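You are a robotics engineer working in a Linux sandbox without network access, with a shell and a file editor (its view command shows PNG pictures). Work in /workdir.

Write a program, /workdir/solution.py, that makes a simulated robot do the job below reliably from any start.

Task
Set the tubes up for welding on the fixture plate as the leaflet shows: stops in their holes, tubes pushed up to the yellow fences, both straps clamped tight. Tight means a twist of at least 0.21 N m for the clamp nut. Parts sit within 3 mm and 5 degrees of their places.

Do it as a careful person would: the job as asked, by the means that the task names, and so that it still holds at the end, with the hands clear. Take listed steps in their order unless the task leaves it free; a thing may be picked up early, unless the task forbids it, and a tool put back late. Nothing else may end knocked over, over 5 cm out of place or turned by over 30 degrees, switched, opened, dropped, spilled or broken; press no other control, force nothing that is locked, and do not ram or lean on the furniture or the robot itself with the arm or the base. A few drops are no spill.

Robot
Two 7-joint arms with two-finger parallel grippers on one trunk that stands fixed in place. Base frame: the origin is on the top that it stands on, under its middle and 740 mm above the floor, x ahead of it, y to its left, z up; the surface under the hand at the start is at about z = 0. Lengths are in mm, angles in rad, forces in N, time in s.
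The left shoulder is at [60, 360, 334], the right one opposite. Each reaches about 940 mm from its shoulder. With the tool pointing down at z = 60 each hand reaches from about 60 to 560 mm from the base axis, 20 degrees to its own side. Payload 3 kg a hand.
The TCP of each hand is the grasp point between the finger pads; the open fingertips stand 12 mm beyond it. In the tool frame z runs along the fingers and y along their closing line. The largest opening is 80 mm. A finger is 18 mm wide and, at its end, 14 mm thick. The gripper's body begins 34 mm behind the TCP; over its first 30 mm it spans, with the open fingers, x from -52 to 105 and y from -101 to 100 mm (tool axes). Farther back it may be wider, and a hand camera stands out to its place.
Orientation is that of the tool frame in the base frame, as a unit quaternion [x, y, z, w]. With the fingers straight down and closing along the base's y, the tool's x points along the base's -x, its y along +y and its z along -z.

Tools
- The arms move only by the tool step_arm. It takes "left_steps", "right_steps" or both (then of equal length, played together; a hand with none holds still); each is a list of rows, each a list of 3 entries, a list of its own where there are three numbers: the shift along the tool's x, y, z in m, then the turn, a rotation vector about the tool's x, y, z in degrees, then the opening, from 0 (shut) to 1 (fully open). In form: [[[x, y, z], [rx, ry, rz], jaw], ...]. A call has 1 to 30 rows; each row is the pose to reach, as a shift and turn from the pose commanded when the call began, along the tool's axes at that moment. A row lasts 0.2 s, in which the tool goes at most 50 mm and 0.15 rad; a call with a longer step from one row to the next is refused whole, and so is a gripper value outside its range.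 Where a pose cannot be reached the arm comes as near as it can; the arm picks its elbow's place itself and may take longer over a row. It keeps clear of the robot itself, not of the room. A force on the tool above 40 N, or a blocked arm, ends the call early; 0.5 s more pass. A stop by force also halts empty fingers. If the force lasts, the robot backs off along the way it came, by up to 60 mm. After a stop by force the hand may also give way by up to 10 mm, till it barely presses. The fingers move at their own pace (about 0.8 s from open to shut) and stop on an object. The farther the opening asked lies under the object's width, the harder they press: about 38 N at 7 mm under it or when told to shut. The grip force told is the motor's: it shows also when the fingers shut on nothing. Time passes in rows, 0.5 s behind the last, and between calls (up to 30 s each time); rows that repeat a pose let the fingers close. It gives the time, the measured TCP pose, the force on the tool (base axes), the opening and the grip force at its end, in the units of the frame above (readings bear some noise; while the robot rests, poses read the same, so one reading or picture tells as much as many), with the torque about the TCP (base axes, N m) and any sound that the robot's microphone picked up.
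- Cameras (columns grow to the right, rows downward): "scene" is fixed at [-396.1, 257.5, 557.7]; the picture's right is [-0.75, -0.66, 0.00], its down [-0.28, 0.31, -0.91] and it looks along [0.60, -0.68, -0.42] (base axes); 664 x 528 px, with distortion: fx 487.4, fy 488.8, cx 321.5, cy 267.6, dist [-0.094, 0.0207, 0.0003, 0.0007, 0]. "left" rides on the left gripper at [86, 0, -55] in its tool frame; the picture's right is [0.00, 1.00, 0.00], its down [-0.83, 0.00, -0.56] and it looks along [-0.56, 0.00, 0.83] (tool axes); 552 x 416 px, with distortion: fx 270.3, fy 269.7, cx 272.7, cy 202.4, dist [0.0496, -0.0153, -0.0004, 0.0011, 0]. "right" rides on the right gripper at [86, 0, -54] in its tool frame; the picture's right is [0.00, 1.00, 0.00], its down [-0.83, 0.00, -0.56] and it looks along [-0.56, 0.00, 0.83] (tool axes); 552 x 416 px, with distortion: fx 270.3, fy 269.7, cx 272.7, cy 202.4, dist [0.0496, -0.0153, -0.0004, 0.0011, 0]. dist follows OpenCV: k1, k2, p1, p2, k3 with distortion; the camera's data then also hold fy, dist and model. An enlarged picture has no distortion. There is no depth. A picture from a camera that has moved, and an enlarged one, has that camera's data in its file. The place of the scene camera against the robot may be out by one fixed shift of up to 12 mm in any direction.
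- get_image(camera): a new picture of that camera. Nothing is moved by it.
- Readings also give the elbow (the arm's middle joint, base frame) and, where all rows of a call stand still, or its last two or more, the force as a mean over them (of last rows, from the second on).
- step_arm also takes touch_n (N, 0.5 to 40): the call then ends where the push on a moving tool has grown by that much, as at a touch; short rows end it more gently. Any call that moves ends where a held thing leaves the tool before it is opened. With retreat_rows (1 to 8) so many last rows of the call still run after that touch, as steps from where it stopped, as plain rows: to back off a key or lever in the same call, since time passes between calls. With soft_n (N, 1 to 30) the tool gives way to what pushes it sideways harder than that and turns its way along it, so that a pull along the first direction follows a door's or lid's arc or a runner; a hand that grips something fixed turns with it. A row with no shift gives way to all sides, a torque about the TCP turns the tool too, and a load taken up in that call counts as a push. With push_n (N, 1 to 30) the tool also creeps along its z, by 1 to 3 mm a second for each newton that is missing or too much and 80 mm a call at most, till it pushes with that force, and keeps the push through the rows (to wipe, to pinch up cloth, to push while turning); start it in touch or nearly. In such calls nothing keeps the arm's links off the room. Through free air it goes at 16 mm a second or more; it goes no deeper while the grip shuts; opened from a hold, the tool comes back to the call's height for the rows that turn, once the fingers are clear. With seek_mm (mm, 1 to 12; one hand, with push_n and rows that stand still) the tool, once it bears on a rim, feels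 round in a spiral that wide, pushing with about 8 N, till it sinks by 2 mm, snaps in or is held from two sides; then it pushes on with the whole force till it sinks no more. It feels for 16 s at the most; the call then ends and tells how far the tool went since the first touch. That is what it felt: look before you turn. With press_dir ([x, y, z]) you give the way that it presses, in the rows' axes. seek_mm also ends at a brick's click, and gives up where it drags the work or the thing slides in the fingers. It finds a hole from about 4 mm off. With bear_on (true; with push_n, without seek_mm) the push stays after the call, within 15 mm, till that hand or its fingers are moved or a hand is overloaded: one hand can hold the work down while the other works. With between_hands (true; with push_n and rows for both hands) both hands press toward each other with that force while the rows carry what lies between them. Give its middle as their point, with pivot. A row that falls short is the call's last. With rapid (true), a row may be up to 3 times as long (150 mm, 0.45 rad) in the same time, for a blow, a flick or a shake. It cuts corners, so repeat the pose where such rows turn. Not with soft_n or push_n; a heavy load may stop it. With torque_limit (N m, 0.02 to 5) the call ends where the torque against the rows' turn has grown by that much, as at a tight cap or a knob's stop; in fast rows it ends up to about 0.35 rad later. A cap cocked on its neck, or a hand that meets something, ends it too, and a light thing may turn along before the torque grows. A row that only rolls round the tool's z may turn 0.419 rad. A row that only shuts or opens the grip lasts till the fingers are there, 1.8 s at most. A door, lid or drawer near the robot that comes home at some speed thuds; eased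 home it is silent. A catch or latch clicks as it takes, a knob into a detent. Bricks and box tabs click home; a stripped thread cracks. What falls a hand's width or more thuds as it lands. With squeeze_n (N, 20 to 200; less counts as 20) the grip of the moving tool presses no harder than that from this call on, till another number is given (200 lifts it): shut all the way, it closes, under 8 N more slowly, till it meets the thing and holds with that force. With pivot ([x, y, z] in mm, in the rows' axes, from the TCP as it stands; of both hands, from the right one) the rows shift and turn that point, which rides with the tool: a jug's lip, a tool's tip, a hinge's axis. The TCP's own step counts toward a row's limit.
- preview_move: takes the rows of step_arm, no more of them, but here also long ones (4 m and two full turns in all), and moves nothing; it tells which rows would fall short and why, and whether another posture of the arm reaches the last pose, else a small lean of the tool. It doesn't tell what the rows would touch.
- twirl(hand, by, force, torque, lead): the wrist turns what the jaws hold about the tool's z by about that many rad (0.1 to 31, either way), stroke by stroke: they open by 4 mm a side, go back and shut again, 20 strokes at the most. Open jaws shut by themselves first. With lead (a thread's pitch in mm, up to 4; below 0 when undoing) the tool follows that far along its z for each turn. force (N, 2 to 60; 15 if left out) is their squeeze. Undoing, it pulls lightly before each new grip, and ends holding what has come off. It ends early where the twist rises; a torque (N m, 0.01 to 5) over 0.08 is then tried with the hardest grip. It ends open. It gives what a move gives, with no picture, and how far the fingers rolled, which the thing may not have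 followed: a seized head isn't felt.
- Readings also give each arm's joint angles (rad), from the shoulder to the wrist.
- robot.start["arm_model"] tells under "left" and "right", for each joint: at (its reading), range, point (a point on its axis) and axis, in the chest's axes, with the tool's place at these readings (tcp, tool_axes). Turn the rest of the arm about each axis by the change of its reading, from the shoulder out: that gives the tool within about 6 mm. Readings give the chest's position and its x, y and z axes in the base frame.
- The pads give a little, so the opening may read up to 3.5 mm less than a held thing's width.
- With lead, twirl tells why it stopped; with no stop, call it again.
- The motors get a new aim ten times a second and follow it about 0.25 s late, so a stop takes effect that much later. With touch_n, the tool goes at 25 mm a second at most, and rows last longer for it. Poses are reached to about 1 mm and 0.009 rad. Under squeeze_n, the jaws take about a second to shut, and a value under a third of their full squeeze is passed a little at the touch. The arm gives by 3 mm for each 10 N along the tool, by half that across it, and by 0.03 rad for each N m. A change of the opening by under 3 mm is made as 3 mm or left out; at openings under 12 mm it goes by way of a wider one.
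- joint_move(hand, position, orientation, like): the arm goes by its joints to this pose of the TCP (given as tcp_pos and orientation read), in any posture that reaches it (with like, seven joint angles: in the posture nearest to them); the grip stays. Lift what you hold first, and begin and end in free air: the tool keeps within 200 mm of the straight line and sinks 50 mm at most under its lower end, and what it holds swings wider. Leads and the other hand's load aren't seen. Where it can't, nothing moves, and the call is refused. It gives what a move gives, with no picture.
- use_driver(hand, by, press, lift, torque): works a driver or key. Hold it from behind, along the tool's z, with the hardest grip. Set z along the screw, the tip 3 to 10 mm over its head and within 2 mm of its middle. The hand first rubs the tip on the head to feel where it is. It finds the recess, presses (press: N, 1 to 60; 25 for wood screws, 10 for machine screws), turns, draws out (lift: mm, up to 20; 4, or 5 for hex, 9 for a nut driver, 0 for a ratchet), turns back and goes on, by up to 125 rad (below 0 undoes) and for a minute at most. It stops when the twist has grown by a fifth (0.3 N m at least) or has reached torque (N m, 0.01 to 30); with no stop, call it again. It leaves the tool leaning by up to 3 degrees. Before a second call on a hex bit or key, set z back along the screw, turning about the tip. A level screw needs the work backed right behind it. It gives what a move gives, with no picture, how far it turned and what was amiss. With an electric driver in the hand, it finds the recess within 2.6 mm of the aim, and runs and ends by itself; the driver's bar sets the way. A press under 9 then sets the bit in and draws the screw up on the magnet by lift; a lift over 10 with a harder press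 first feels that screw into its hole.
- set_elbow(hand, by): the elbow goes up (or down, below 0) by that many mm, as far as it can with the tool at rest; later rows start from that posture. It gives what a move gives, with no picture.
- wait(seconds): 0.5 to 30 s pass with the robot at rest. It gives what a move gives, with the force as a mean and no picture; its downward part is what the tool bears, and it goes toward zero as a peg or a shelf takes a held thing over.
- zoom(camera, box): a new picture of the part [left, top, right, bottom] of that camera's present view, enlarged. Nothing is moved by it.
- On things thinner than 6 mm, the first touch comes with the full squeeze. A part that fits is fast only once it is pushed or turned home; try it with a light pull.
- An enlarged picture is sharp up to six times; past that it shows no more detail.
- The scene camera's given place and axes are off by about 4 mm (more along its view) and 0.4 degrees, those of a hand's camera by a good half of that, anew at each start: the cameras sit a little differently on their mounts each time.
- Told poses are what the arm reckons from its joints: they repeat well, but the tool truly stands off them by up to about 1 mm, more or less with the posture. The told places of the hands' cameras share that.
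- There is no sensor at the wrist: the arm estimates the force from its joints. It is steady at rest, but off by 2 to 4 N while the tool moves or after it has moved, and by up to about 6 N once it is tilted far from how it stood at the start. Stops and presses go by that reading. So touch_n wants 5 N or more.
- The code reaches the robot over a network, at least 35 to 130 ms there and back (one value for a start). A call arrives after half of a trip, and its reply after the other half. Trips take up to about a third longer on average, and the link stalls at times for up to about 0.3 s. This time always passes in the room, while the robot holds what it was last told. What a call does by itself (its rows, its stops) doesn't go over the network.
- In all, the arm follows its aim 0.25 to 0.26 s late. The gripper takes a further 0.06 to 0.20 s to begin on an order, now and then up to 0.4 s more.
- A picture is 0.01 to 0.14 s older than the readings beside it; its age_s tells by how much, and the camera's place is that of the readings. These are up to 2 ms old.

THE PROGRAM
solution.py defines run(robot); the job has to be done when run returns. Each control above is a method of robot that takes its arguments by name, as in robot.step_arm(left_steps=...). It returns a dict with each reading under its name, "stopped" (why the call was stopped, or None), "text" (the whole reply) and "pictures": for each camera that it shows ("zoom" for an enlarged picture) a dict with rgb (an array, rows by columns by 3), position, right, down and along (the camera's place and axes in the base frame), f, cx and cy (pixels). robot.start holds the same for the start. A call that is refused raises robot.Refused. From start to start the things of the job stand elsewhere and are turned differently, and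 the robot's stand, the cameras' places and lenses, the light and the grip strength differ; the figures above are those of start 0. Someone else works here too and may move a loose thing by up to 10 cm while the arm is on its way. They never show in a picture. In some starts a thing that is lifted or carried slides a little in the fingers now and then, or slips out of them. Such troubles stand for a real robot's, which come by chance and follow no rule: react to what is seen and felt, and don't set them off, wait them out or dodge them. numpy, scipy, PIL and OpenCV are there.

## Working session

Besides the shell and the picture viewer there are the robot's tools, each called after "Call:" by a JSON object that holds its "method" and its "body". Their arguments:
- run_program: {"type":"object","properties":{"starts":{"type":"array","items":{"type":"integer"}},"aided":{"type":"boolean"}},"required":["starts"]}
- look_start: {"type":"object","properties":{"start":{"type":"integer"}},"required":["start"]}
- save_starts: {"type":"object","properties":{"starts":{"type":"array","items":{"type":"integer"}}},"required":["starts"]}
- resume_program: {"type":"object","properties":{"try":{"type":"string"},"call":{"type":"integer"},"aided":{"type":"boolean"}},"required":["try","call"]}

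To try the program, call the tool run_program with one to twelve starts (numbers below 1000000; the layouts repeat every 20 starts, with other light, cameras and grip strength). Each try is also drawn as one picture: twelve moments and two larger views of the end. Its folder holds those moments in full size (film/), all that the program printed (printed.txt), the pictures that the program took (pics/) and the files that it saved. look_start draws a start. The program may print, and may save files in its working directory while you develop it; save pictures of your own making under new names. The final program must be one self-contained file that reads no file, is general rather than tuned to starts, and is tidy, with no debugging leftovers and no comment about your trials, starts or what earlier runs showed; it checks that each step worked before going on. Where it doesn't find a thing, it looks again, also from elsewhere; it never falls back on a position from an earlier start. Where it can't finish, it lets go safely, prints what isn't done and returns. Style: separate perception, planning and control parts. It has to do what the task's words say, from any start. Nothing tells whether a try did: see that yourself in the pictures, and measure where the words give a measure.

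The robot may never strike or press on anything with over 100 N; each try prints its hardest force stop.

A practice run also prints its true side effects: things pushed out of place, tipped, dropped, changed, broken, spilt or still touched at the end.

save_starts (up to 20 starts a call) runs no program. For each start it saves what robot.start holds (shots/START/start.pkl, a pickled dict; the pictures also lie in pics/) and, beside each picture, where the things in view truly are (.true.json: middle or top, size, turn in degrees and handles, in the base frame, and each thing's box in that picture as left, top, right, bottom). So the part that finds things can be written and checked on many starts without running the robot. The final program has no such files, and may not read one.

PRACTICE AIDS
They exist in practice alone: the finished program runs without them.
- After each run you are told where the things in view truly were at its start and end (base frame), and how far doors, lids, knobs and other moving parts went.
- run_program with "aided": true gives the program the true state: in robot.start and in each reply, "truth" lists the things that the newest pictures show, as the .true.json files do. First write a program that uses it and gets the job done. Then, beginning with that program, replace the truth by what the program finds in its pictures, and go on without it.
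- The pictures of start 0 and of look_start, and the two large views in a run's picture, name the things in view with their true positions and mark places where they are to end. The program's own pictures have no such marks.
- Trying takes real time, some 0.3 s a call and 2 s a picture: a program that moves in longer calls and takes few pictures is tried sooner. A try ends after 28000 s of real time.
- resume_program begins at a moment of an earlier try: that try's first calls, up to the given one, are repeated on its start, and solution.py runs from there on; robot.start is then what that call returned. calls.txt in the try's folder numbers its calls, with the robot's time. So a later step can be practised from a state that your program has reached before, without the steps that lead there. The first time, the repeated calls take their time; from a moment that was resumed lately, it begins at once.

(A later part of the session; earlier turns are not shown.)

```bash
cd /workdir && sed -n 38,185p src/35_survey.py; cat exp/debug.py; cat tools/ck.py tools/rs.py tools/resume.py tools/dv.py
```

```text
        counts = (gaps.min(2) < 8).sum(1)
        if counts.max() > most:
            most, gaps = counts.max(), gaps[counts.argmax()]
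            near = gaps.min(1) < 8
            best = rigid_fit(pattern[near], spots[gaps.argmin(1)[near]])
    return best


def rigid_fit(model, measured):
    """The level pose that brings model points closest to measured ones."""
    a, b = model - model.mean(0), measured - measured.mean(0)
    turn = rot_z(np.arctan2(np.cross(a, b)[:, 2].sum(), (a * b)[:, :2].sum()))
    return Pose(measured.mean(0) - turn @ model.mean(0), turn)


def find_plate(views):
    for view in views:
        plate = match_holes(dark_spots(view), HOLES, 19)
        if plate is not None:
            return plate
    return None


def find_block(views, plate):
    for view in views:
        spots = dark_spots(view)
        middle = match_holes(spots[fixture_solids(plate)[0].distance(spots) > 15], BLOCK_HOLES, 6)
        if middle is not None:
            return block_solid(Pose(middle.p * (1, 1, 0), middle.R))
    return None


def measure_holes(view, plate, solids, reach, least=22):
    """The holes that show at least so many of 24 points of their rim.

    Returns their places on the plate and in the room.
    """
    known, measured = [], []
    for hole in HOLES:
        frame = plate @ Pose(hole)
        visible = view.sees(frame(circle(24) * (HOLE_RADIUS + 2) + UP), solids)
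        if visible.sum() < least:
            continue
        for search in (reach, reach / 2, 1.0):
            edges = bore_edges(frame, view.eye, HOLE_RADIUS, 24)
            gaps, found = find_edges(view, edges, None, search)
            found &= visible
            rows = np.c_[edges.across[:, :2], (edges.across * unit(edges.points - frame.p)).sum(1)]
            answer = np.linalg.lstsq(rows[found], gaps[found], rcond=None)[0]
            frame = frame.shifted((*answer[:2], 0))
        scatter = (rows @ answer - gaps)[found] / view.pixel_size(frame.p)
        if found.sum() >= least and abs(answer[2]) < 1.0 and scatter.std() < 0.45:
            known.append(hole)
            measured.append(frame.p)
    return np.reshape(known, (-1, 3)), np.reshape(measured, (-1, 3))


def calibrate(views, plate):
    """Fits the calibration and the plate's pose to the holes seen from several sides."""
    spread = np.repeat([2.5, 0.005, 0.002, 50, 0.3, 0.1], [3, 3, 7, 2, 1, 1])

    def unpacked(x):
        mount, offsets, shift, turn = np.split(x * spread, [6, 13, 16])
        return Calibration(mount, offsets), plate.shifted(shift) @ Pose(R=rot_z(turn[0]))

    def errors(x):
        calibration, placed = unpacked(x)
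        out = [x]
        for view, known, rays in sights:
            gaps = on_level(calibration.camera(view), rays, placed.p[2]) - placed(known)
            gaps = gaps[:, :2] / (0.15 + view.eye[2] / 1500)
            out += [3 * gaps.mean(0), (gaps - gaps.mean(0)).ravel()]
        return np.concatenate(out)

    placed = plate
    for reach in (5.0, 5.0, 3.0):
        sights = []
        for view in views:
            known, measured = measure_holes(view, placed, fixture_solids(placed), reach)
            if len(known) >= 4:
                sights.append((view, known, view.rays(view.project(measured))))
        if len(sights) < 3:
            raise Trouble("the plate's holes are not seen clearly")
        calibration, placed = unpacked(least_squares(errors, np.zeros(len(spread))).x)
        for view in views:
            view.camera = calibration.camera(view)
    return calibration, placed


def map_points(z):
    return np.stack(np.broadcast_arrays(MAP_X[:, None], MAP_Y[None], float(z)), -1)


def disc(diameter):
    return cv2.getStructuringElement(cv2.MORPH_ELLIPSE, (int(diameter) | 1,) * 2)


def bare_wood(view):
    """Where the picture shows wood, without the specks that the leaflet's prints give."""
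    return cv2.morphologyEx(view.colours["wood"], cv2.MORPH_OPEN, disc(7)) * view.open


def wood_map(views):
    """Where any view shows the bench top, and where any view reaches."""
    points = map_points(0)
    return np.max([view.sample(points, bare_wood(view), view.open) for view in views], 0) > 0.5


def off_the_plate(view, plate):
    """Where the picture has steel that is brighter than the plate."""
    grey = view.rgb.mean(2)
    level, free = view.sample(plate(HOLES + (0, 25, 0))[None], grey, view.open)
    level = np.percentile(level[free > 0.99], 40) if (free > 0.99).any() else 255.0
    return view.colours["steel"] * ramp(grey / (level + 1), 1.2, 1.5)


def colour_map(views, masks, layers, z):
    """How far the views agree that the level z has a colour; one half where none tells."""
    points, total, weight = map_points(z), 0.5e-4, 1e-4
    for view, mask, layer in zip(views, masks, layers):
        value, free = view.sample(points, layer, mask)
        share = free * (0.1 + unit(view.eye - points)[..., 2] ** 4)
        total, weight = total + share * value, weight + share
    return (total / weight).astype(np.float32)


def footprint(solids, z, margin):
    """The map of where the solids come within the margin at the level z."""
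    points, covered = map_points(z), np.zeros((len(MAP_X), len(MAP_Y)), bool)
    for solid in solids:
        low, high = solid.bounds()
        near = np.ix_((MAP_X > low[0] - margin) & (MAP_X < high[0] + margin),
                      (MAP_Y > low[1] - margin) & (MAP_Y < high[1] + margin))
        covered[near] |= solid.distance(points[near]) < margin
    return covered


def blobs(mask, thinnest):
    """The patches of a map that are at least that thick, each as its points."""
    count, labels = cv2.connectedComponents(
        cv2.morphologyEx(mask.astype(np.uint8), cv2.MORPH_OPEN, disc(thinnest / CELL)))
    points = map_points(0)
    return [points[labels == k] for k in range(1, count)]


def find_bench(views):
    """The limits in x and y of the bench top that has been seen."""
    top = np.vstack([b for b in blobs(wood_map(views)[0], 14) if len(b) > 2500])


# ---- development only: logging to log.txt and saving of views ----
import pickle, time, builtins, re
Arm.force=property(lambda a:np.array(a.reply.get(a.side+'_mean force',a.reply[a.side+'_contact_force']))); Arm.torque=property(lambda a:np.array(a.reply[a.side+'_torque']))
np.set_printoptions(precision=2,suppress=True,linewidth=200)
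_log=open('log.txt','w'); _J=[None]; _n=[0]
def log(*a):
    j=_J[0]; builtins.print('%4.0f'%(j.hand.reply.get('clock',0) if j else 0),*a,file=_log,flush=True)
def print(*a):
    log('PRINT',*a)
    if a[0][:1].isupper(): builtins.print(a[0][:130])
def _wrap(cls,name,before=None,after=None):
    f=getattr(cls,name) if cls else globals()[name]
    def g(*a,**k):
        if before: before(*a,**k)
        t=time.time(); r=f(*a,**k)
        if after: after(r,time.time()-t,*a,**k)
        return r
    setattr(cls,name,g) if cls else globals().__setitem__(name,g)
def _why(a): return re.sub(r'stopped |\(right hand\)|; the commanded pose.*|the force on the tool ','',a.reply['stopped'] or '')[:170]+' '.join(re.findall(r'[^\n]*out of reach[^\n]*',a.reply['text']))[:150]
def _pitch(t): return round(float(np.degrees(np.arccos(-t.R[2,2].clip(-1,1))*np.sign(t.R[2,0]))))
def _tool(t): return '(%.0f,%.0f,%.1f y%d p%d)'%(*t.p,np.degrees(np.arctan2(-t.R[0,1],t.R[1,1])),_pitch(t))
def _keep(v,dt,h,p):
    _n[0]+=1; v.n=_n[0]; d=dict(p); d.update(tool_p=h.pose.p,tool_R=h.pose.R,q=h.readings,opening=h.opening,mount=h.calibration.mount,offsets=h.calibration.offsets,wood=h.wood)
    j=_J[0]; d['parts']=[(x.kind.name,x.pose.p,x.pose.R,x.seat is not None) for x in j.scene.parts]; d['plate']=j.scene.plate and (j.scene.plate.p,j.scene.plate.R)
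    d['held']=h.held and (h.held.kind.name,h.held.pose.p,h.held.pose.R)
    pickle.dump(d,open('v%03d.pkl'%_n[0],'wb'))
_wrap(Job,'run',lambda j:_J.__setitem__(0,j)); _wrap(Hand,'view_of',after=_keep)
_wrap(Lookout,'take_stock',after=lambda r,dt,l,v:log('stock v%d'%_n[0],'%.0fs'%dt,[len(l.scene.loose(k)) for k in KINDS],'plate',l.scene.plate.p,'clutter',[c.pose.p.round().tolist() for c in l.scene.clutter if c.pose.p[1]<l.scene.plate.p[1]+330]))
_SEATS=STOP_SEATS+[FAR_TUBE_SEAT,NEAR_TUBE_SEAT]+SHORT_TUBE_SEATS+STRAP_SEATS+NUT_SEATS
def _dump(j):
    sc=j.scene; P=lambda p:(p.p,p.R); S=lambda l:[(P(s.pose),s.half,s.rounding) for s in l]
    return dict(plate=P(sc.plate),furniture=S(sc.furniture),clutter=S(sc.clutter),bench=sc.bench,bare=sc.bare,mount=j.hand.calibration.mount,offsets=j.hand.calibration.offsets,wood=j.hand.wood,clock=j.hand.reply.get('clock'),
        parts=[(KINDS.index(p.kind),P(p.pose),p.seat and [s is p.seat for s in _SEATS].index(True),p.done) for p in sc.parts])
def _load(j,d):
    sc=j.scene; S=lambda l:[Solid(Pose(*p),h,r) for p,h,r in l]
    sc.plate=Pose(*d['plate']); sc.furniture=S(d['furniture']); sc.clutter=S(d['clutter']); sc.bench=d['bench']; sc.bare=d['bare']; j.hand.calibration=Calibration(d['mount'],d.get('offsets',np.zeros(7))); j.hand.wood=d['wood']
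    sc.parts=[Part(KINDS[k],Pose(*p),None if s is None else _SEATS[s],*dn) for k,p,s,*dn in d['parts']]
_ck=[0]
def _checkpoint(j,k,s):
    _ck[0]+=1; log('== put_in',k.name,s.p,'ck%d'%_ck[0]); pickle.dump(_dump(j),open('ck%d.pkl'%_ck[0],'wb'))
_wrap(Job,'put_in',_checkpoint); _wrap(Job,'tighten',lambda j,k,s:log('== tighten'))
if 'CHECKPOINT' in globals():
    import base64
    Lookout.first_survey=lambda l:_load(_J[0],pickle.loads(base64.b64decode(CHECKPOINT)))
    rest_left_arm=lambda robot:None
_wrap(Job,'pick',lambda j,t:log('pick',t.part,'cost %.1f %.1f %.1f'%(t.grip.cost,t.pick.cost,t.place.cost),_tool(t.pick.tool),'->',_tool(t.place.tool),'open',t.pick.opening,t.place.opening),lambda r,dt,j,t:log('  picked w',j.hand.opening,'F',j.hand.force))
_wrap(None,'settle',after=lambda r,dt,p,v,s,*a:len(v)<3 and log('  settle v%d'%v[0].n,p.kind.name,'m %.2f s %.2f'%(r.match,r.seen),'d',r.part.pose.p-p.pose.p,'at',r.part.pose.p,'e %.2f'%r.ends))
_wrap(None,'fit_held',after=lambda r,dt,p,v:log('  held v%d'%v[0].n,'m %.2f s %.2f'%(r.match,r.seen),'d',(r.part.pose.p-p.pose.p)@v[0].tool.R,'deg',np.degrees(Rotation.from_matrix(r.part.pose.R@p.pose.R.T).as_rotvec()@v[0].tool.R),'e %.2f'%r.ends))
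_wrap(None,'plate_shift',after=lambda r,dt,v,s:log('  shift',r[:2]))
_wrap(Hand,'close_in',after=lambda r,dt,h,w,*a,**k:log('  descend gap %.1f'%r,'off',(h.pose.p-w[-1].p)[:2],'cmd',h.commanded.p-w[-1].p,'deg %.2f'%np.degrees(np.linalg.norm(h.pose.twist_to(w[-1])[3:])),'F',h.force,_why(h)))
_wrap(Hand,'draw',after=lambda r,dt,h,a,b:log('  drawn',h.pose.p-b.p,'F',h.force,_why(h)))
_wrap(Hand,'feel_for_stud',after=lambda r,dt,h:log('  seek',h.pose.p,'F',h.force,_why(h)))
_wrap(Lookout,'inspect',after=lambda r,dt,l,p,*a:log('  inspect v%d'%_n[0],p.kind.name,l.scene.plate.inverse()(p.pose.p)-(p.seat.p if p.seat else 0),'deg %.2f'%np.degrees(wrap(p.pose.yaw-l.scene.plate.yaw,np.pi/2))))
_wrap(Job,"shove",lambda j,s,**b:log("shove",b,s.station.opening,s.part,s.target.p-s.part.pose.p,_tool(s.station.way[2]),'cost %.1f'%s.station.cost))
_wrap(Job,'rake',lambda j,r:log('rake',r.part,r.stroke.target.p-r.part.pose.p,_tool(r.stroke.station.way[2]),'cost %.1f'%r.stroke.cost))
_wrap(Job,'drag',lambda j,s:log('drag',s.part,s.target.p-s.part.pose.p,_tool(s.station.way[2]),'cost %.1f'%s.station.cost))
_wrap(Arm,'play',after=lambda r,dt,a,p,**k:((not r and 'push_n' not in k and 'torque_limit' not in k) or k.get('touch_n',0)>10) and log('  play',r,a.pose.p,'want',p[-1].p,'F',a.force,_why(a)))
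_wrap(Arm,'swing_to',after=lambda r,dt,a,q,*x:(not r or np.abs(a.joints-q).max()>0.2) and log('  swing',r,q,a.joints,a.reply['stopped']))
_wrap(Planner,'freeing',after=lambda r,dt,pl,p,*a:log('freeing',p,type(r).__name__,r and r.part,'%.0fs'%dt))
_wrap(Hand,'roll',after=lambda r,dt,h,c,a,*x,**k:(h.reply['stopped'] or abs(r-a)>0.1 or 0<a<2 or np.abs(h.pose.p-c)[:2].max()>1.5 or abs(h.pose.p-c)[2]>2) and log('  roll %.2f of %.2f'%(r,a),x[0],h.pose.p-c,k.get('torque_limit'),_why(h)[:60]))
_wrap(Hand,'feel_nut',after=lambda r,dt,h,w:log('  felt %.1f'%r,'squeeze',h.squeeze,h.joints))
_wrap(Job,'tighten',after=lambda r,dt,j,k,s:log('  tight',j.hand.pose.p,j.hand.joints))
_wrap(Lookout,'review_seats',after=lambda r,dt,l,v:log('  review v%d'%_n[0],r,' '.join('%s(%.1f,%.1f,%.1f)'%(p.kind.name[:2],*(l.scene.plate.inverse()(p.pose.p)-p.seat.p)[:2],np.degrees(l.scene.off_seat(p,p.seat)[2])) for p in l.scene.parts if p.seat and not p.kind.is_round)))
_wrap(Hand,'creep',after=lambda r,dt,h,g,d,l:log('  creep left %.2f'%((g.p-h.pose.p)@d),'cmd %.2f'%((g.p-h.commanded.p)@d),'deg %.2f'%np.degrees(g.R[2]@g.twist_to(h.pose)[3:]),'F',h.force))
_wrap(Hand,'tuck_in',after=lambda r,dt,h,w,*a:log('  tucked',h.pose.p-w[-1].p,'F',h.force,'T',h.torque,_why(h)))
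_wrap(Winder,'__init__',after=lambda r,dt,w,*a:log('  winder span %.2f'%w.span,w.posture,w.hand.pose.p-w.centre))
_D=[]
_wrap(Winder,'take_posture',lambda w:_D.append('%.2f/%.1f'%(np.abs(w.hand.joints-w.posture).max(),np.linalg.norm(w.hand.pose.p-w.centre))),lambda r,dt,w:_D.append(_D.pop()+'>%.1f'%np.linalg.norm(w.hand.pose.p-w.centre)))
_wrap(Winder,'prove',after=lambda *a:(log('  drift',*_D),_D.clear()))
class _Spy:
    """Records every joint_move: joints before and after, the time it took and the processor time before it."""
    def __init__(s,r): s.__dict__.update(r=r,last=r.start,cpu=time.process_time(),legs=[])
    def __getattr__(s,n):
        f=getattr(s.r,n)
        if n not in('joint_move','step_arm'): return f
        def g(**k):
            cpu=time.process_time()-s.cpu; held=_J[0].hand.held and _J[0].hand.held.kind.name
            try: r=f(**k)
            except s.r.Refused as e:
                if n=='joint_move': s.legs.append((s.last['right_joint angles'],k['like'],None,held,None,cpu,str(e)))
                raise
            if n=='joint_move':
                s.legs.append((s.last['right_joint angles'],k['like'],r['right_joint angles'],held,r['clock']-s.last['clock'],cpu,r['text'][:200])); pickle.dump(s.legs,open('legs.pkl','wb'))
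            s.last=r; s.cpu=time.process_time(); return r
        return g
def run(robot): Job(_Spy(robot)).run()
import sys,pickle,time,glob; sys.path.insert(0,'/workdir'); sys.path.insert(0,'/workdir/tools')
import core; from core import *
np.set_printoptions(precision=2,suppress=True,linewidth=170)
_SEATS=STOP_SEATS+[FAR_TUBE_SEAT,NEAR_TUBE_SEAT]+SHORT_TUBE_SEATS+STRAP_SEATS+NUT_SEATS
def ck(run,n):
    d=pickle.load(open(glob.glob(f'/workdir/runs/{run}*')[0]+f'/ck{n}.pkl','rb')); sc=Scene(); S=lambda l:[Solid(Pose(*p),h,r) for p,h,r in l]
    sc.plate=Pose(*d['plate']); sc.furniture=S(d['furniture']); sc.clutter=S(d['clutter']); sc.bench=d['bench']; sc.bare=d['bare']
    sc.parts=[Part(KINDS[k],Pose(*p),None if s is None else _SEATS[s],*dn) for k,p,s,*dn in d['parts']]
    return sc
def _pitch(t): return round(float(np.degrees(np.arccos(-t.R[2,2].clip(-1,1))*np.sign(t.R[2,0]))))
def tl(t): return '(%.0f,%.0f,%.0f y%d p%d)'%(*t.p,np.degrees(np.arctan2(-t.R[0,1],t.R[1,1])),_pitch(t))
def targets(sc,seat): return [(sc.plate@seat.shifted(s),c) for s,c in drop_points(seat)]
# rs.py RUN FIRST LAST [-f] : repeats review + find_parts on saved views (-f forgets the loose parts)
import sys; sys.path.insert(0,'/workdir/tools')
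from dv import *; from ck import ck; import core
def scene_at(run,n):
    sc=ck(run,1); v=getv(run,n); sc.parts=v.parts; sc.clutter=[]
    for p in sc.parts:
        if p.seat: p.seat=min(SEATS[p.kind],key=lambda s:np.linalg.norm(((sc.plate@s).p-p.pose.p)*(1,.3,1)))
    return sc
def show(p): return '%s%s r%.0f t%.0f y%.0f'%(p.kind.name[:5],p.pose.p.round().astype(int).tolist(),np.degrees(np.arcsin(p.pose.R[2,1])),np.degrees(np.arcsin(p.pose.R[2,0])),np.degrees(p.pose.yaw))
def redo(run,a,b,forget=False):
    sc=scene_at(run,a); V=[getv(run,k) for k in range(a,b+1)]; t=time.time()
    if forget: sc.parts=[p for p in sc.parts if p.seat]
    L=Lookout(None,Planner(sc)); r=L.review_seats(V); sc.parts=[p for p in sc.parts if p.seat]+find_parts(V,sc)
    print(run,a,b,r,'%.0fs'%(time.time()-t),[sum(p.kind is k for p in sc.parts) for k in KINDS],'; '.join(show(p) for p in sc.loose() if '-a' in sys.argv or p.kind is not NUT)); return sc,V
if __name__=='__main__': redo(sys.argv[1],int(sys.argv[2]),int(sys.argv[3]),'-f' in sys.argv)
# usage: resume.py RUN_startS CK [extras] -> builds solution.py that resumes at a checkpoint; prints the call number
import sys,glob,pickle,base64,subprocess
d=glob.glob('/workdir/runs/%s*'%sys.argv[1])[0]; raw=open(d+'/ck%s.pkl'%sys.argv[2],'rb').read(); clock=pickle.loads(raw)['clock']
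open('/tmp/ck.py','w').write('\nCHECKPOINT=%r\n'%base64.b64encode(raw))
subprocess.run(['./build.sh','/tmp/ck.py','exp/debug.py']+sys.argv[3:],cwd='/workdir')
L=[l.split() for l in open(d+'/calls.txt') if l[0].isdigit()]
print(d.split('/')[-1],'call',[l for l in L if float(l[1])<=clock+0.051 and l[3] not in('get_image','zoom','preview_move')][-1])
import sys; sys.path.insert(0,'/workdir/tools')
from tp import *
KN={k.name:k for k in KINDS}
def getv(run,n):
    d=pickle.load(open(glob.glob(f'/workdir/runs/{run}*')[0]+'/v%03d.pkl'%n,'rb'))
    v=View(d,Pose(d['tool_p'],d['tool_R']),d['q'],d['opening'],d['wood'],Calibration(d['mount'],d.get('offsets',np.zeros(7)))); v.d=d
    v.parts=[Part(KN[k],Pose(p,R),s or None) for k,p,R,s in d['parts']]
    v.plate=d['plate'] and Pose(*d['plate'])
    v.held=d['held'] and Part(KN[d['held'][0]],v.tool@Pose(*d['held'][1:]))
    return v
def big(v,parts,k=2):
    im=cv2.resize(v.rgb[:,:,::-1].clip(0,255).astype(np.uint8),None,fx=k,fy=k,interpolation=cv2.INTER_CUBIC)
    m=cv2.resize(v.open,None,fx=k,fy=k); im[(m>0.2)&(m<0.8)]=(255,0,255)
    for p,c in parts:
        for u in (v.project(part_edges(p,v.eye).points)+0.5)*k-0.5: cv2.circle(im,(int(u[0]+.5),int(u[1]+.5)),1,c,-1)
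    return im
if __name__=='__main__':
    ims=[]
    for n in sys.argv[2:]:
        v=getv(sys.argv[1],int(n)); ims.append(cv2.resize(big(v,[(p,(0,255,0)) for p in v.parts]+([(v.held,(0,255,255))] if v.held else []),k=1 if len(sys.argv)>4 else 2),(552,416) if len(sys.argv)>4 else (828,624),interpolation=cv2.INTER_AREA))
    w=3 if len(ims)>4 else 2
    ims+=[ims[0]*0]*(-len(ims)%w)
    cv2.imwrite('/workdir/v/t.png',np.vstack([np.hstack(ims[i:i+w]) for i in range(0,len(ims),w)]))
```

```bash
cd /workdir; ls runs/053_start279 | head -30; grep -v "^ *view" runs/053_start279/log.txt | tail -40
```

```text
calls.txt
ck1.pkl
ck10.pkl
ck11.pkl
ck12.pkl
ck13.pkl
ck14.pkl
ck15.pkl
ck16.pkl
ck17.pkl
ck18.pkl
ck19.pkl
ck2.pkl
ck20.pkl
ck21.pkl
ck22.pkl
ck23.pkl
ck24.pkl
ck25.pkl
ck3.pkl
ck4.pkl
ck5.pkl
ck6.pkl
ck7.pkl
ck8.pkl
ck9.pkl
film
film.png
legs.pkl
log.txt
1516   review v152 True lo(-1.2,-1.0,0.0) lo(-0.8,-0.7,0.1) sh(0.2,-0.6,0.0) sh(0.2,-0.1,0.0) sh(-0.2,0.7,0.2) st(-1.1,-0.6,0.0)
1516 stock v152 22s [0, 0, 0, 0, 2] plate [ 364.72 -365.22   20.04] clutter [[298.0, -666.0, 24.0], [-32.0, -653.0, 62.0]]
1516 == put_in strap [ -50. -150.   31.] ck20
1516 PRINT Looking again: no loose strap is to be seen.
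1567   review v158 True lo(-0.6,-0.7,0.0) lo(-0.6,-0.5,0.1) sh(0.1,-1.2,0.2) sh(-0.7,-0.1,0.1) sh(0.3,0.9,0.3) st(-1.1,-0.6,0.1)
1567 stock v158 15s [0, 0, 0, 0, 2] plate [ 364.72 -365.22   20.04] clutter [[299.0, -667.0, 24.0], [-31.0, -639.0, 62.0]]
1604   review v164 True lo(-0.6,-0.6,0.0) lo(-0.5,-0.4,0.1) sh(0.3,-0.6,0.4) sh(0.2,0.1,0.1) sh(0.8,0.8,0.3) st(-1.6,-0.2,0.0)
1604 stock v164 23s [0, 0, 0, 0, 2] plate [ 364.72 -365.22   20.04] clutter [[300.0, -665.0, 26.0], [-31.0, -639.0, 62.0]]
1604 == put_in strap [ -50. -150.   31.] ck21
1604 PRINT Looking again: no loose strap is to be seen.
1648   review v170 True lo(-0.8,-0.9,0.1) lo(-0.8,-0.7,0.1) sh(0.4,-1.0,0.1) sh(0.0,-0.0,0.1) sh(-0.3,0.7,0.3) st(-2.1,-0.5,0.1)
1648 stock v170 16s [0, 0, 0, 0, 2] plate [ 364.72 -365.22   20.04] clutter [[298.0, -665.0, 26.0]]
1684   review v176 True lo(-0.9,-1.0,0.1) lo(-0.6,-0.4,0.1) sh(0.2,-0.8,0.1) sh(0.0,-0.0,0.1) sh(0.3,0.7,0.3) st(-1.9,-0.4,0.1)
1684 stock v176 23s [0, 0, 0, 0, 2] plate [ 364.72 -365.22   20.04] clutter [[298.0, -665.0, 24.0]]
1684 == put_in strap [ -50. -150.   31.] ck22
1684 PRINT Looking again: no loose strap is to be seen.
1728   review v182 True lo(-0.5,-0.7,0.0) lo(-0.6,-0.2,0.1) sh(-0.2,-1.0,0.1) sh(-0.3,0.1,0.0) sh(0.4,1.0,0.3) st(-1.3,-0.5,0.0)
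1728 stock v182 15s [0, 0, 0, 0, 2] plate [ 364.72 -365.22   20.04] clutter [[298.0, -666.0, 24.0]]
1766   review v188 True lo(-0.7,-0.8,0.3) lo(-0.6,-0.4,0.0) sh(0.3,-1.0,0.5) sh(0.4,0.2,0.0) sh(0.0,0.7,0.3) st(-1.4,-1.1,0.2)
1766 stock v188 24s [0, 0, 0, 0, 2] plate [ 364.72 -365.22   20.04] clutter []
1766 == put_in strap [ -50. -150.   31.] ck23
1766 PRINT Looking again: no loose strap is to be seen.
1812   review v194 True lo(-0.8,-0.6,0.0) lo(-0.6,-0.4,0.1) sh(0.3,-0.5,0.0) sh(0.6,-0.1,0.0) sh(0.5,1.0,0.3) st(-1.0,-1.2,0.1)
1812 stock v194 16s [0, 0, 0, 0, 2] plate [ 364.72 -365.22   20.04] clutter [[299.0, -665.0, 24.0]]
1858   review v200 True lo(-0.7,-0.7,0.1) lo(-0.6,-0.4,0.1) sh(0.3,-0.5,0.0) sh(0.5,0.2,0.0) sh(-0.0,1.1,0.2) st(-1.4,-0.3,0.1)
1858 stock v200 24s [0, 0, 0, 0, 2] plate [ 364.72 -365.22   20.04] clutter [[299.0, -665.0, 24.0], [-33.0, -655.0, 62.0]]
1858 == put_in strap [ -50. -150.   31.] ck24
1858 PRINT Looking again: no loose strap is to be seen.
1912   review v206 True lo(-0.7,-0.7,0.0) lo(-0.7,-0.6,0.1) sh(0.1,-1.2,0.1) sh(-0.2,-0.2,0.2) sh(0.1,0.7,0.2) st(-1.2,-0.6,0.0)
1912 stock v206 15s [0, 0, 0, 0, 2] plate [ 364.72 -365.22   20.04] clutter [[299.0, -667.0, 24.0], [-33.0, -653.0, 62.0]]
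1948   review v212 True lo(-0.6,-0.6,0.0) lo(-0.7,-0.5,0.1) sh(0.2,-0.8,0.2) sh(-0.2,0.1,0.0) sh(0.3,1.0,0.3) st(-1.7,-0.3,0.1)
1948 stock v212 23s [0, 0, 0, 0, 2] plate [ 364.72 -365.22   20.04] clutter [[298.0, -665.0, 24.0], [-33.0, -653.0, 62.0]]
1948 == put_in strap [ -50. -150.   31.] ck25
1948 PRINT Looking again: no loose strap is to be seen.
1993   review v218 True lo(-0.7,-0.9,0.1) lo(-0.7,-0.7,0.0) sh(0.3,-1.1,0.1) sh(-0.0,-0.2,0.1) sh(0.4,0.6,0.2) st(-2.0,-0.5,0.0)
1993 stock v218 16s [0, 0, 0, 0, 2] plate [ 364.72 -365.22   20.04] clutter [[299.0, -665.0, 24.0]]
2028   review v224 True lo(-0.7,-1.0,0.0) lo(-0.4,-0.7,0.1) sh(0.0,-0.8,0.0) sh(0.0,-0.2,0.1) sh(0.5,0.5,0.3) st(-1.6,-0.4,0.1)
2028 stock v224 23s [0, 0, 0, 0, 2] plate [ 364.72 -365.22   20.04] clutter [[299.0, -665.0, 24.0]]
2028 PRINT The job is not finished: the attempts with the strap have run out.
2028 PRINT Not done: put in (strap), check (strap), put in (nut), tighten (nut), put in (nut), tighten (nut), check (nut).
```

```bash
cd /workdir && export OMP_NUM_THREADS=1 && ./build.sh exp/debug.py && python tools/dv.py 053_start279 105 106 && cat src/30_views.py
```

```text
# ======================================================================================
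# Perception: pictures and the outlines in them
# ======================================================================================

TUBE_CORNER = 0.6        # by which the rounding takes a tube's bright top in
TUBE_SHEEN = 1.5         # by which the light makes that top look narrower or wider
SOFT_OUTLINE = 0.7       # over which the sheen on a stop blurs its outline
UNSEEN_ENDS = 0.6        # what the ends of a bar count for where they are not in view
GLARE = 0.8              # the contrast at which brightness tells an edge better than colour
DARK_BORE = 0.3          # the least contrast at the rim of a strap's hole, whatever its colour
FINGER_HULLS = [box_surface((-11, 11), (-1.5, 16), (-8, 14), 30),
                np.vstack([box_surface((-11, 11), (4, 16), (-6, 10), 30),
                           box_surface((-13, 13), (8, 30), (-36, -20), 30)])]


def log_chroma(rgb):
    level = np.log(rgb + 4.0)
    return np.stack([level[..., 0] - level[..., 1], level[..., 2] - level[..., 1]], -1)


def wood_chroma(picture):
    """The bench's colour under the present light, against which other colours are told."""
    chroma = log_chroma(cv2.GaussianBlur(picture["rgb"].astype(np.float32), (0, 0), 1.5))
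    chroma = chroma.reshape(-1, 2)
    warmth = chroma[:, 0] - chroma[:, 1]
    middle = np.median(chroma[warmth > np.percentile(warmth, 70)], 0)
    for _ in range(5):
        middle = np.median(chroma[np.linalg.norm(chroma - middle, axis=1) < 0.12], 0)
    return middle


def ramp(value, low, high):
    return np.clip((value - low) / (high - low), 0, 1).astype(np.float32)


class Calibration:
    """How the camera truly sits on the hand, and by how much the joints' readings are off."""

    def __init__(self, mount=(0.0,) * 6, offsets=(0.0,) * 7):
        self.mount, self.offsets = np.array(mount), np.array(offsets)

    def corrected(self, told, readings):
        """The true pose of something on the hand, from the one that the arm reckons."""
        return Postures(readings + self.offsets).tool() @ Postures(readings).tool().inverse() @ told

    def camera(self, view):
        return self.corrected(view.told, view.readings).nudged(self.mount)


class View:
    """A picture of the hand camera, with the camera's pose and maps of its colours."""

    def __init__(self, picture, tool, readings, opening, wood, calibration):
        axes = np.c_[picture["right"], picture["down"], picture["along"]]
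        self.told = Pose(picture["position"], Rotation.from_matrix(axes).as_matrix())
        self.tool, self.readings = tool, readings
        self.camera = calibration.camera(self)
        self.focal = np.array([picture["f"], picture.get("fy", picture["f"])])
        self.centre = np.array([picture["cx"], picture["cy"]])
        self.distortion = np.array(picture.get("dist", np.zeros(5)), float)
        self.rgb = cv2.GaussianBlur(picture["rgb"].astype(np.float32), (0, 0), 0.8)
        self.light = cv2.GaussianBlur((picture["rgb"] / np.float32(255)) ** 2.2, (0, 0), 0.8)
        self.chroma = (log_chroma(self.rgb) - wood).astype(np.float32)
        red, blue = np.moveaxis(self.chroma, -1, 0)
        self.colours = {
            "blue": ramp(blue - red, 0.68, 0.95),
            "red": ramp(red, 0.3, 0.5),
            "brass": ramp(-blue, 0.14, 0.28) * ramp(-abs(red), -0.35, -0.25),
            "steel": ramp(blue - red, 0.2, 0.34) * ramp(red - blue, -0.9, -0.7),
            "wood": ramp(-abs(blue + 0.03), -0.2, -0.13) * ramp(-abs(red), -0.16, -0.09)}
        self.open = self.beside_fingers(opening) * self.mask_of(self.passes_arm)

    def beside_fingers(self, opening):
        mask = np.zeros(self.rgb.shape[:2], np.uint8)
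        mask[2:-2, 2:-2] = 1
        for hull, side in itertools.product(FINGER_HULLS, (1, -1)):
            corners = self.project(self.tool((hull + (0, opening / 2, 0)) * (1, side, 1)))
            cv2.fillConvexPoly(mask, cv2.convexHull(corners.round().astype(np.int32)), 0)
        return mask.astype(np.float32)

    def passes_arm(self, ways):
        """Which rays from the eye pass the arm's own shoulder and elbow."""
        balls = Postures(self.readings).upper_arm_balls()[0]
        offsets = balls[:, :3] - self.eye
        misses = (offsets ** 2).sum(1) - np.maximum(ways @ offsets.T, 0) ** 2
        return (misses > balls[:, 3] ** 2).all(1)

    def mask_of(self, test):
        """The mask of the picture where the directions of its rays pass a test."""
        rows, columns = self.rgb.shape[:2]
        pixels = np.stack(np.meshgrid(np.arange(1.5, columns, 4), np.arange(1.5, rows, 4)), -1)
        passed = test(unit(self.rays(pixels.reshape(-1, 2))) @ self.camera.R.T)
        coarse = passed.reshape(pixels.shape[:2]).astype(np.float32)
        return cv2.resize(coarse, (columns, rows)) > 0.9

    @property
    def eye(self):
        return self.camera.p

    def project(self, points):
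        local = (points - self.eye) @ self.camera.R
        xy = local[..., :2] / np.maximum(local[..., 2:], 0.05 * np.abs(local).sum(-1)[..., None])
        x, y = np.moveaxis(np.clip(xy, -1.3, 1.3), -1, 0)
        k1, k2, p1, p2, _ = self.distortion
        r2 = x * x + y * y
        bend = np.stack([2 * p1 * x * y + p2 * (r2 + 2 * x * x),
                         2 * p2 * x * y + p1 * (r2 + 2 * y * y)], -1)
        return (xy * (1 + k1 * r2 + k2 * r2 * r2)[..., None] + bend) * self.focal + self.centre

    def rays(self, pixels):
        """Directions through the pixels, in the camera's own axes."""
        xy = ((np.asarray(pixels, float) - self.centre) / self.focal).reshape(-1, 1, 2)
        xy = cv2.undistortPoints(xy, np.eye(3), self.distortion).reshape(-1, 2)
        return np.c_[xy, np.ones(len(xy))]

    def sample(self, points, *images):
        """The images' values at a two-dimensional array of points; zero outside the picture."""
        pixels = self.project(points).astype(np.float32)
        return [cv2.remap(image, pixels, None, cv2.INTER_LINEAR) for image in images]

    def pixel_size(self, points):
        return np.linalg.norm(points - self.eye, axis=-1) / self.focal[0]

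    def sees(self, points, solids):
        """Which points are in the picture, with neither fingers nor solids before them."""
        seen = self.sample(points[None], self.open)[0][0] > 0.99
        back = self.eye - points[seen]
        seen[seen] = free_run(points[seen], unit(back), solids) > np.linalg.norm(back, axis=1)
        return seen

    def clear_of(self, solids, floor=0.0):
        """The mask of the picture where it looks past fingers and solids down to a level."""
        def reaches_floor(ways):
            run = np.minimum(free_run(self.eye[None], ways, solids), 5000)
            return self.eye[2] + run * ways[:, 2] < floor + 0.5
        return cv2.erode(self.mask_of(reaches_floor) * self.open, np.ones((3, 3)))


def on_level(camera, rays, z):
    """Where the rays of a camera meet the level z."""
    rays = rays @ camera.R.T
    return camera.p + rays * ((z - camera.p[2]) / rays[:, 2:])


def free_run(starts, directions, solids):
    """How far each ray runs before it meets one of the solids."""
    run = np.full(len(directions), np.inf)
    for solid in solids:
        half = np.array(solid.half)
        start, way = (starts - solid.pose.p) @ solid.pose.R, directions @ solid.pose.R + 1e-9
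        a, b = (-half - start) / way, (half - start) / way
        enter, leave = np.maximum(np.minimum(a, b).max(1), 0.5), np.maximum(a, b).min(1)
        if solid.rounding:
            flat = (way[:, :2] ** 2).sum(1)
            nearest = np.clip(-(start[:, :2] * way[:, :2]).sum(1) / flat, enter, leave)
            miss = np.linalg.norm(start[:, :2] + nearest[:, None] * way[:, :2], axis=1)
            leave = np.where(miss < half[0], leave, -1)
        run = np.where(enter < leave, np.minimum(run, enter), run)
    return run


@dataclass
class Edges:
    """Points on edges, with the direction across each edge as the eye sees it."""
    points: np.ndarray
    across: np.ndarray       # away from the thing
    outer: np.ndarray        # whether the background lies beyond the edge

    def __getitem__(self, chosen):
        return Edges(self.points[chosen], self.across[chosen], self.outer[chosen])

    @staticmethod
    def joined(pieces):
        return Edges(*(np.concatenate([getattr(piece, name) for piece in pieces])
                       for name in ("points", "across", "outer")))


def edge_piece(frame, eye, points, along, away, outer):
    """Edge points given in a frame, from the direction along the edge and one away from it."""
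    across = unit(np.cross(along, points - frame.inverse()(eye)))
    across = across * np.sign((across * away).sum(-1, keepdims=True) + 1e-9)
    return Edges(frame(points), across @ frame.R.T, np.broadcast_to(outer, len(points)))


def circle(count):
    angles = np.arange(count) * 2 * np.pi / count
    return np.c_[np.cos(angles), np.sin(angles), np.zeros(count)]


def turned_edges(frame, eye, profile):
    """The outline of a convex turned shape and the rim of its top; profile lists (r, z) upward."""
    local, radial, pieces = frame.inverse()(eye), circle(28), []
    slopes = [(b[1] - a[1], a[0] - b[0]) for a, b in zip(profile, profile[1:])]
    normals = [unit(r * radial + z * UP) for r, z in [(0, -1), *slopes, (0, 1)]]
    for k, (radius, z) in enumerate(profile):
        points = radius * radial + z * UP
        below, above = (((local - points) * n).sum(1) > 0 for n in normals[k:k + 2])
        outer = below != above
        away = np.where(outer[:, None], normals[k] + normals[k + 1], radial)
        piece = edge_piece(frame, eye, points, np.cross(UP, radial), away, outer)
        pieces.append(piece[outer | (above & (k == len(profile) - 1))])
    (radius, low), (_, high) = profile[:2]
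    if np.hypot(*local[:2]) > radius:
        spread = np.arccos(radius / np.hypot(*local[:2]))
        for angle in np.arctan2(local[1], local[0]) + np.array([spread, -spread]):
            away = rot_z(angle)[:, 0]
            line = radius * away + np.outer(np.arange(low + 1.5, high - 1, 3), UP)
            pieces.append(edge_piece(frame, eye, line, UP, away, True))
    return Edges.joined(pieces)


def bar_edges(solid, eye):
    """The outline of a box."""
    half, local, axes, pieces = np.array(solid.half), solid.pose.inverse()(eye), np.eye(3), []
    for k, a, b in itertools.product(range(3), (1, -1), (1, -1)):
        i, j = (k + 1) % 3, (k + 2) % 3
        if (a * local[i] > half[i]) != (b * local[j] > half[j]):
            away = a * axes[i] + b * axes[j]
            spots = np.linspace(-1, 1, (int(half[0] / 3), 7, 3)[k]) * (half[k] - 2)
            pieces.append(edge_piece(solid.pose, eye, away * half + np.outer(spots, axes[k]),
                                     axes[k], away, True))
    return Edges.joined(pieces)


def top_edges(solid, eye):
    """The edges of a tube's top; its sides mirror the bench and cannot be told from it."""
    (length, width, height), (x, y, _), pieces = solid.half, np.eye(3), []
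    for side in (1, -1):
        line = np.outer(np.linspace(4 - length, length - 4, int(length / 3)), x)
        corner = (0, side * (width - TUBE_CORNER), height - TUBE_CORNER)
        pieces.append(edge_piece(solid.pose, eye, line + corner, x, side * y, True))
        line = np.outer(np.linspace(4 - width, width - 4, 7), y)
        pieces.append(edge_piece(solid.pose, eye, line + (side * length, 0, height), y, side * x,
                                 side * solid.pose.inverse()(eye)[0] < length))
    return Edges.joined(pieces)


def bore_edges(frame, eye, radius, count=16):
    """The rim of a hole round the frame's origin."""
    radial = circle(count)
    return edge_piece(frame, eye, radius * radial, np.cross(UP, radial), -radial, False)


def part_edges(part, eye):
    kind, solids = part.kind, part.solids
    if kind is STOP:
        pieces = []
        for profile, other in zip(STOP_PROFILES, solids[::-1]):
            piece = turned_edges(part.pose, eye, profile)
            beyond = piece.points + 1.5 * piece.across
            way = unit(eye - beyond)
            hidden = np.isfinite(free_run(beyond - 60 * way, way, [other]))
            pieces.append(piece[~hidden | (~piece.outer & (other is solids[1]))])
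    elif kind is NUT:
        pieces = [turned_edges(part.pose, eye, NUT_PROFILE)]
    else:
        pieces = [(bar_edges if kind is STRAP else top_edges)(solids[0], eye)]
    if kind.bore and part.is_upright:
        pieces.append(bore_edges(part.pose @ Pose(kind.half[2] * UP), eye, kind.bore / 2))
    return Edges.joined(pieces)


def find_edges(view, edges, colour, reach):
    """How far across from each expected edge the picture has one, and whether it has one."""
    pixel = np.maximum(view.pixel_size(edges.points), SOFT_OUTLINE * (colour == "blue"))
    count = int(np.clip(2 * reach / np.median(pixel), 5, 60))
    steps = np.arange(-count - 4, count + 5) / 2
    line = edges.points[:, None] + (pixel[:, None] * steps)[..., None] * edges.across[:, None]
    light, chroma, inside, free = view.sample(line, view.light, view.chroma,
                                              view.colours[colour or "steel"], view.open)
    slope = np.linalg.norm(light[:, 5:-3] - light[:, 3:-5], axis=-1)
    contrast = slope / (light[:, 4:-4].mean(-1) + 0.02)
    fitting = in_view = (free[:, :-8] > 0.99) & (free[:, 8:] > 0.99)
    if colour:
        ends = 1 - (0.6 if colour == "steel" else 0.9) * inside[:, 8:] * edges.outer[:, None]
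        fitting = fitting * inside[:, :-8] * ends
    if colour not in (None, "steel"):
        change = np.linalg.norm(chroma[:, 5:-3] - chroma[:, 3:-5], axis=-1)
        glaring = (contrast * inside[:, :-8]).max(1) > np.maximum(GLARE, 6 * change.max(1))
        fitting[glaring] = (in_view * inside[:, :-8])[glaring]
        by_colour = edges.outer & ~glaring
        slope[by_colour], contrast[by_colour] = change[by_colour], 2 * change[by_colour]
    if colour == "red":
        fitting[~edges.outer] = (in_view & (contrast > DARK_BORE))[~edges.outer]
    peak = np.zeros(slope.shape, bool)
    peak[:, 1:-1] = (slope[:, 1:-1] >= slope[:, :-2]) & (slope[:, 1:-1] >= slope[:, 2:])
    strength = np.minimum(contrast, 0.7) * fitting * peak
    best = (strength * np.exp(-(steps[4:-4] * 2 / count) ** 2)).argmax(1).clip(1, 2 * count - 1)
    rows = np.arange(len(best))
    before, at, after = (slope[rows, best + d] for d in (-1, 0, 1))
    between_samples = np.clip((before - after) / (2 * (before - 2 * at + after) - 1e-9), -0.5, 0.5)
    return (best - count + between_samples) / 2 * pixel, strength[rows, best] > 0.055


@dataclass
class Fit:
    part: Part
    match: float             # the share of the outline in view that the pictures bear out
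    seen: float              # the share of the outline that is in view, in the best picture
    ends: float = UNSEEN_ENDS    # as match, for the edges that fix a bar along its length


def fit_part(part, views, solids, freedom, reach, axes=None):
    """Moves a part till its outline matches the views.

    freedom holds standard deviations for shifts and turns along the axes given.
    """
    axes, freedom = np.eye(3) if axes is None else axes, np.array(freedom, float)
    pose, moved = part.pose, np.zeros(6)
    solids = [s for s in solids if s.distance(pose.p) < 350]
    for share in (1, 1, 0.6, 0.35, 0.2, 0):
        rows, gaps, found, sizes, outer, seen = [], [], [], [], [], 0.0
        for view in views:
            edges = part_edges(Part(part.kind, pose), view.eye)
            pixel = view.pixel_size(edges.points)[:, None]
            visible = view.sees(edges.points + 2 * pixel * edges.across + 0.5 * UP, solids)
            visible &= view.sees(edges.points - 2 * pixel * edges.across, [])
            seen = max(seen, visible[edges.outer].mean())
            if visible.sum() >= 4:
                edges = edges[visible]
                gap, is_there = find_edges(view, edges, part.kind.colour, reach * share)
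                rows.append(np.c_[edges.across @ axes,
                                  np.cross(edges.points - pose.p, edges.across) @ axes])
                gaps, found = gaps + [gap], found + [is_there]
                sizes, outer = sizes + [pixel[visible, 0]], outer + [edges.outer]
        if not rows:
            return Fit(part, 0.0, seen)
        rows, gaps, found, sizes, outer = map(np.concatenate, (rows, gaps, found, sizes, outer))
        noise, step = 0.25 + 0.6 * sizes, np.zeros(6)
        for narrowing in (1, 0.4, 0.2):
            width = noise + narrowing * reach * share + TUBE_SHEEN * (part.kind.colour == "steel")
            weight = found / noise ** 2 / (1 + ((gaps - rows @ step) / width) ** 2) ** 2 / 4
            stiffness = rows.T @ (weight[:, None] * rows) + np.diag(1 / freedom ** 2)
            step = np.linalg.solve(stiffness, rows.T @ (weight * gaps) - moved / freedom ** 2)
        moved += step
        pose = Pose(pose.p + axes @ step[:3],
                    Rotation.from_rotvec(axes @ step[3:]).as_matrix() @ pose.R)
    close = found & (np.abs(gaps - rows @ step) < np.maximum(2.2 * noise, 1.1))
    fit = Fit(Part(part.kind, pose, part.seat), close[outer].mean() if outer.any() else 0.0, seen)
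    lengthwise = rows[:, :3] @ axes.T @ pose.R[:, 0]
    ends = [close[end].mean() for end in (lengthwise > 0.3, lengthwise < -0.3) if end.sum() > 3]
    if ends and not part.kind.is_round and (part.seat is None or part.kind is LONG_TUBE):
        fit.ends = (np.mean(ends) + min(ends)) / 2
        fit.match = min(fit.match, 0.3 + fit.ends)
    return fit


def fit_lengthwise(part, *arguments):
    """As fit_part; a bar whose sides are found, but not its ends, is tried further along."""
    fit = fit_part(part, *arguments)
    if fit.ends < 0.55 and fit.match >= 0.3 + fit.ends:
        for along in (10, -10, 20, -20, 31, -31, 42, -42):
            shifted = replace(fit.part, pose=fit.part.pose @ Pose((along, 0, 0)))
            other = fit_part(shifted, *arguments)
            if other.ends > 0.7 and other.match > fit.match + 0.1:
                return other
    return fit
```

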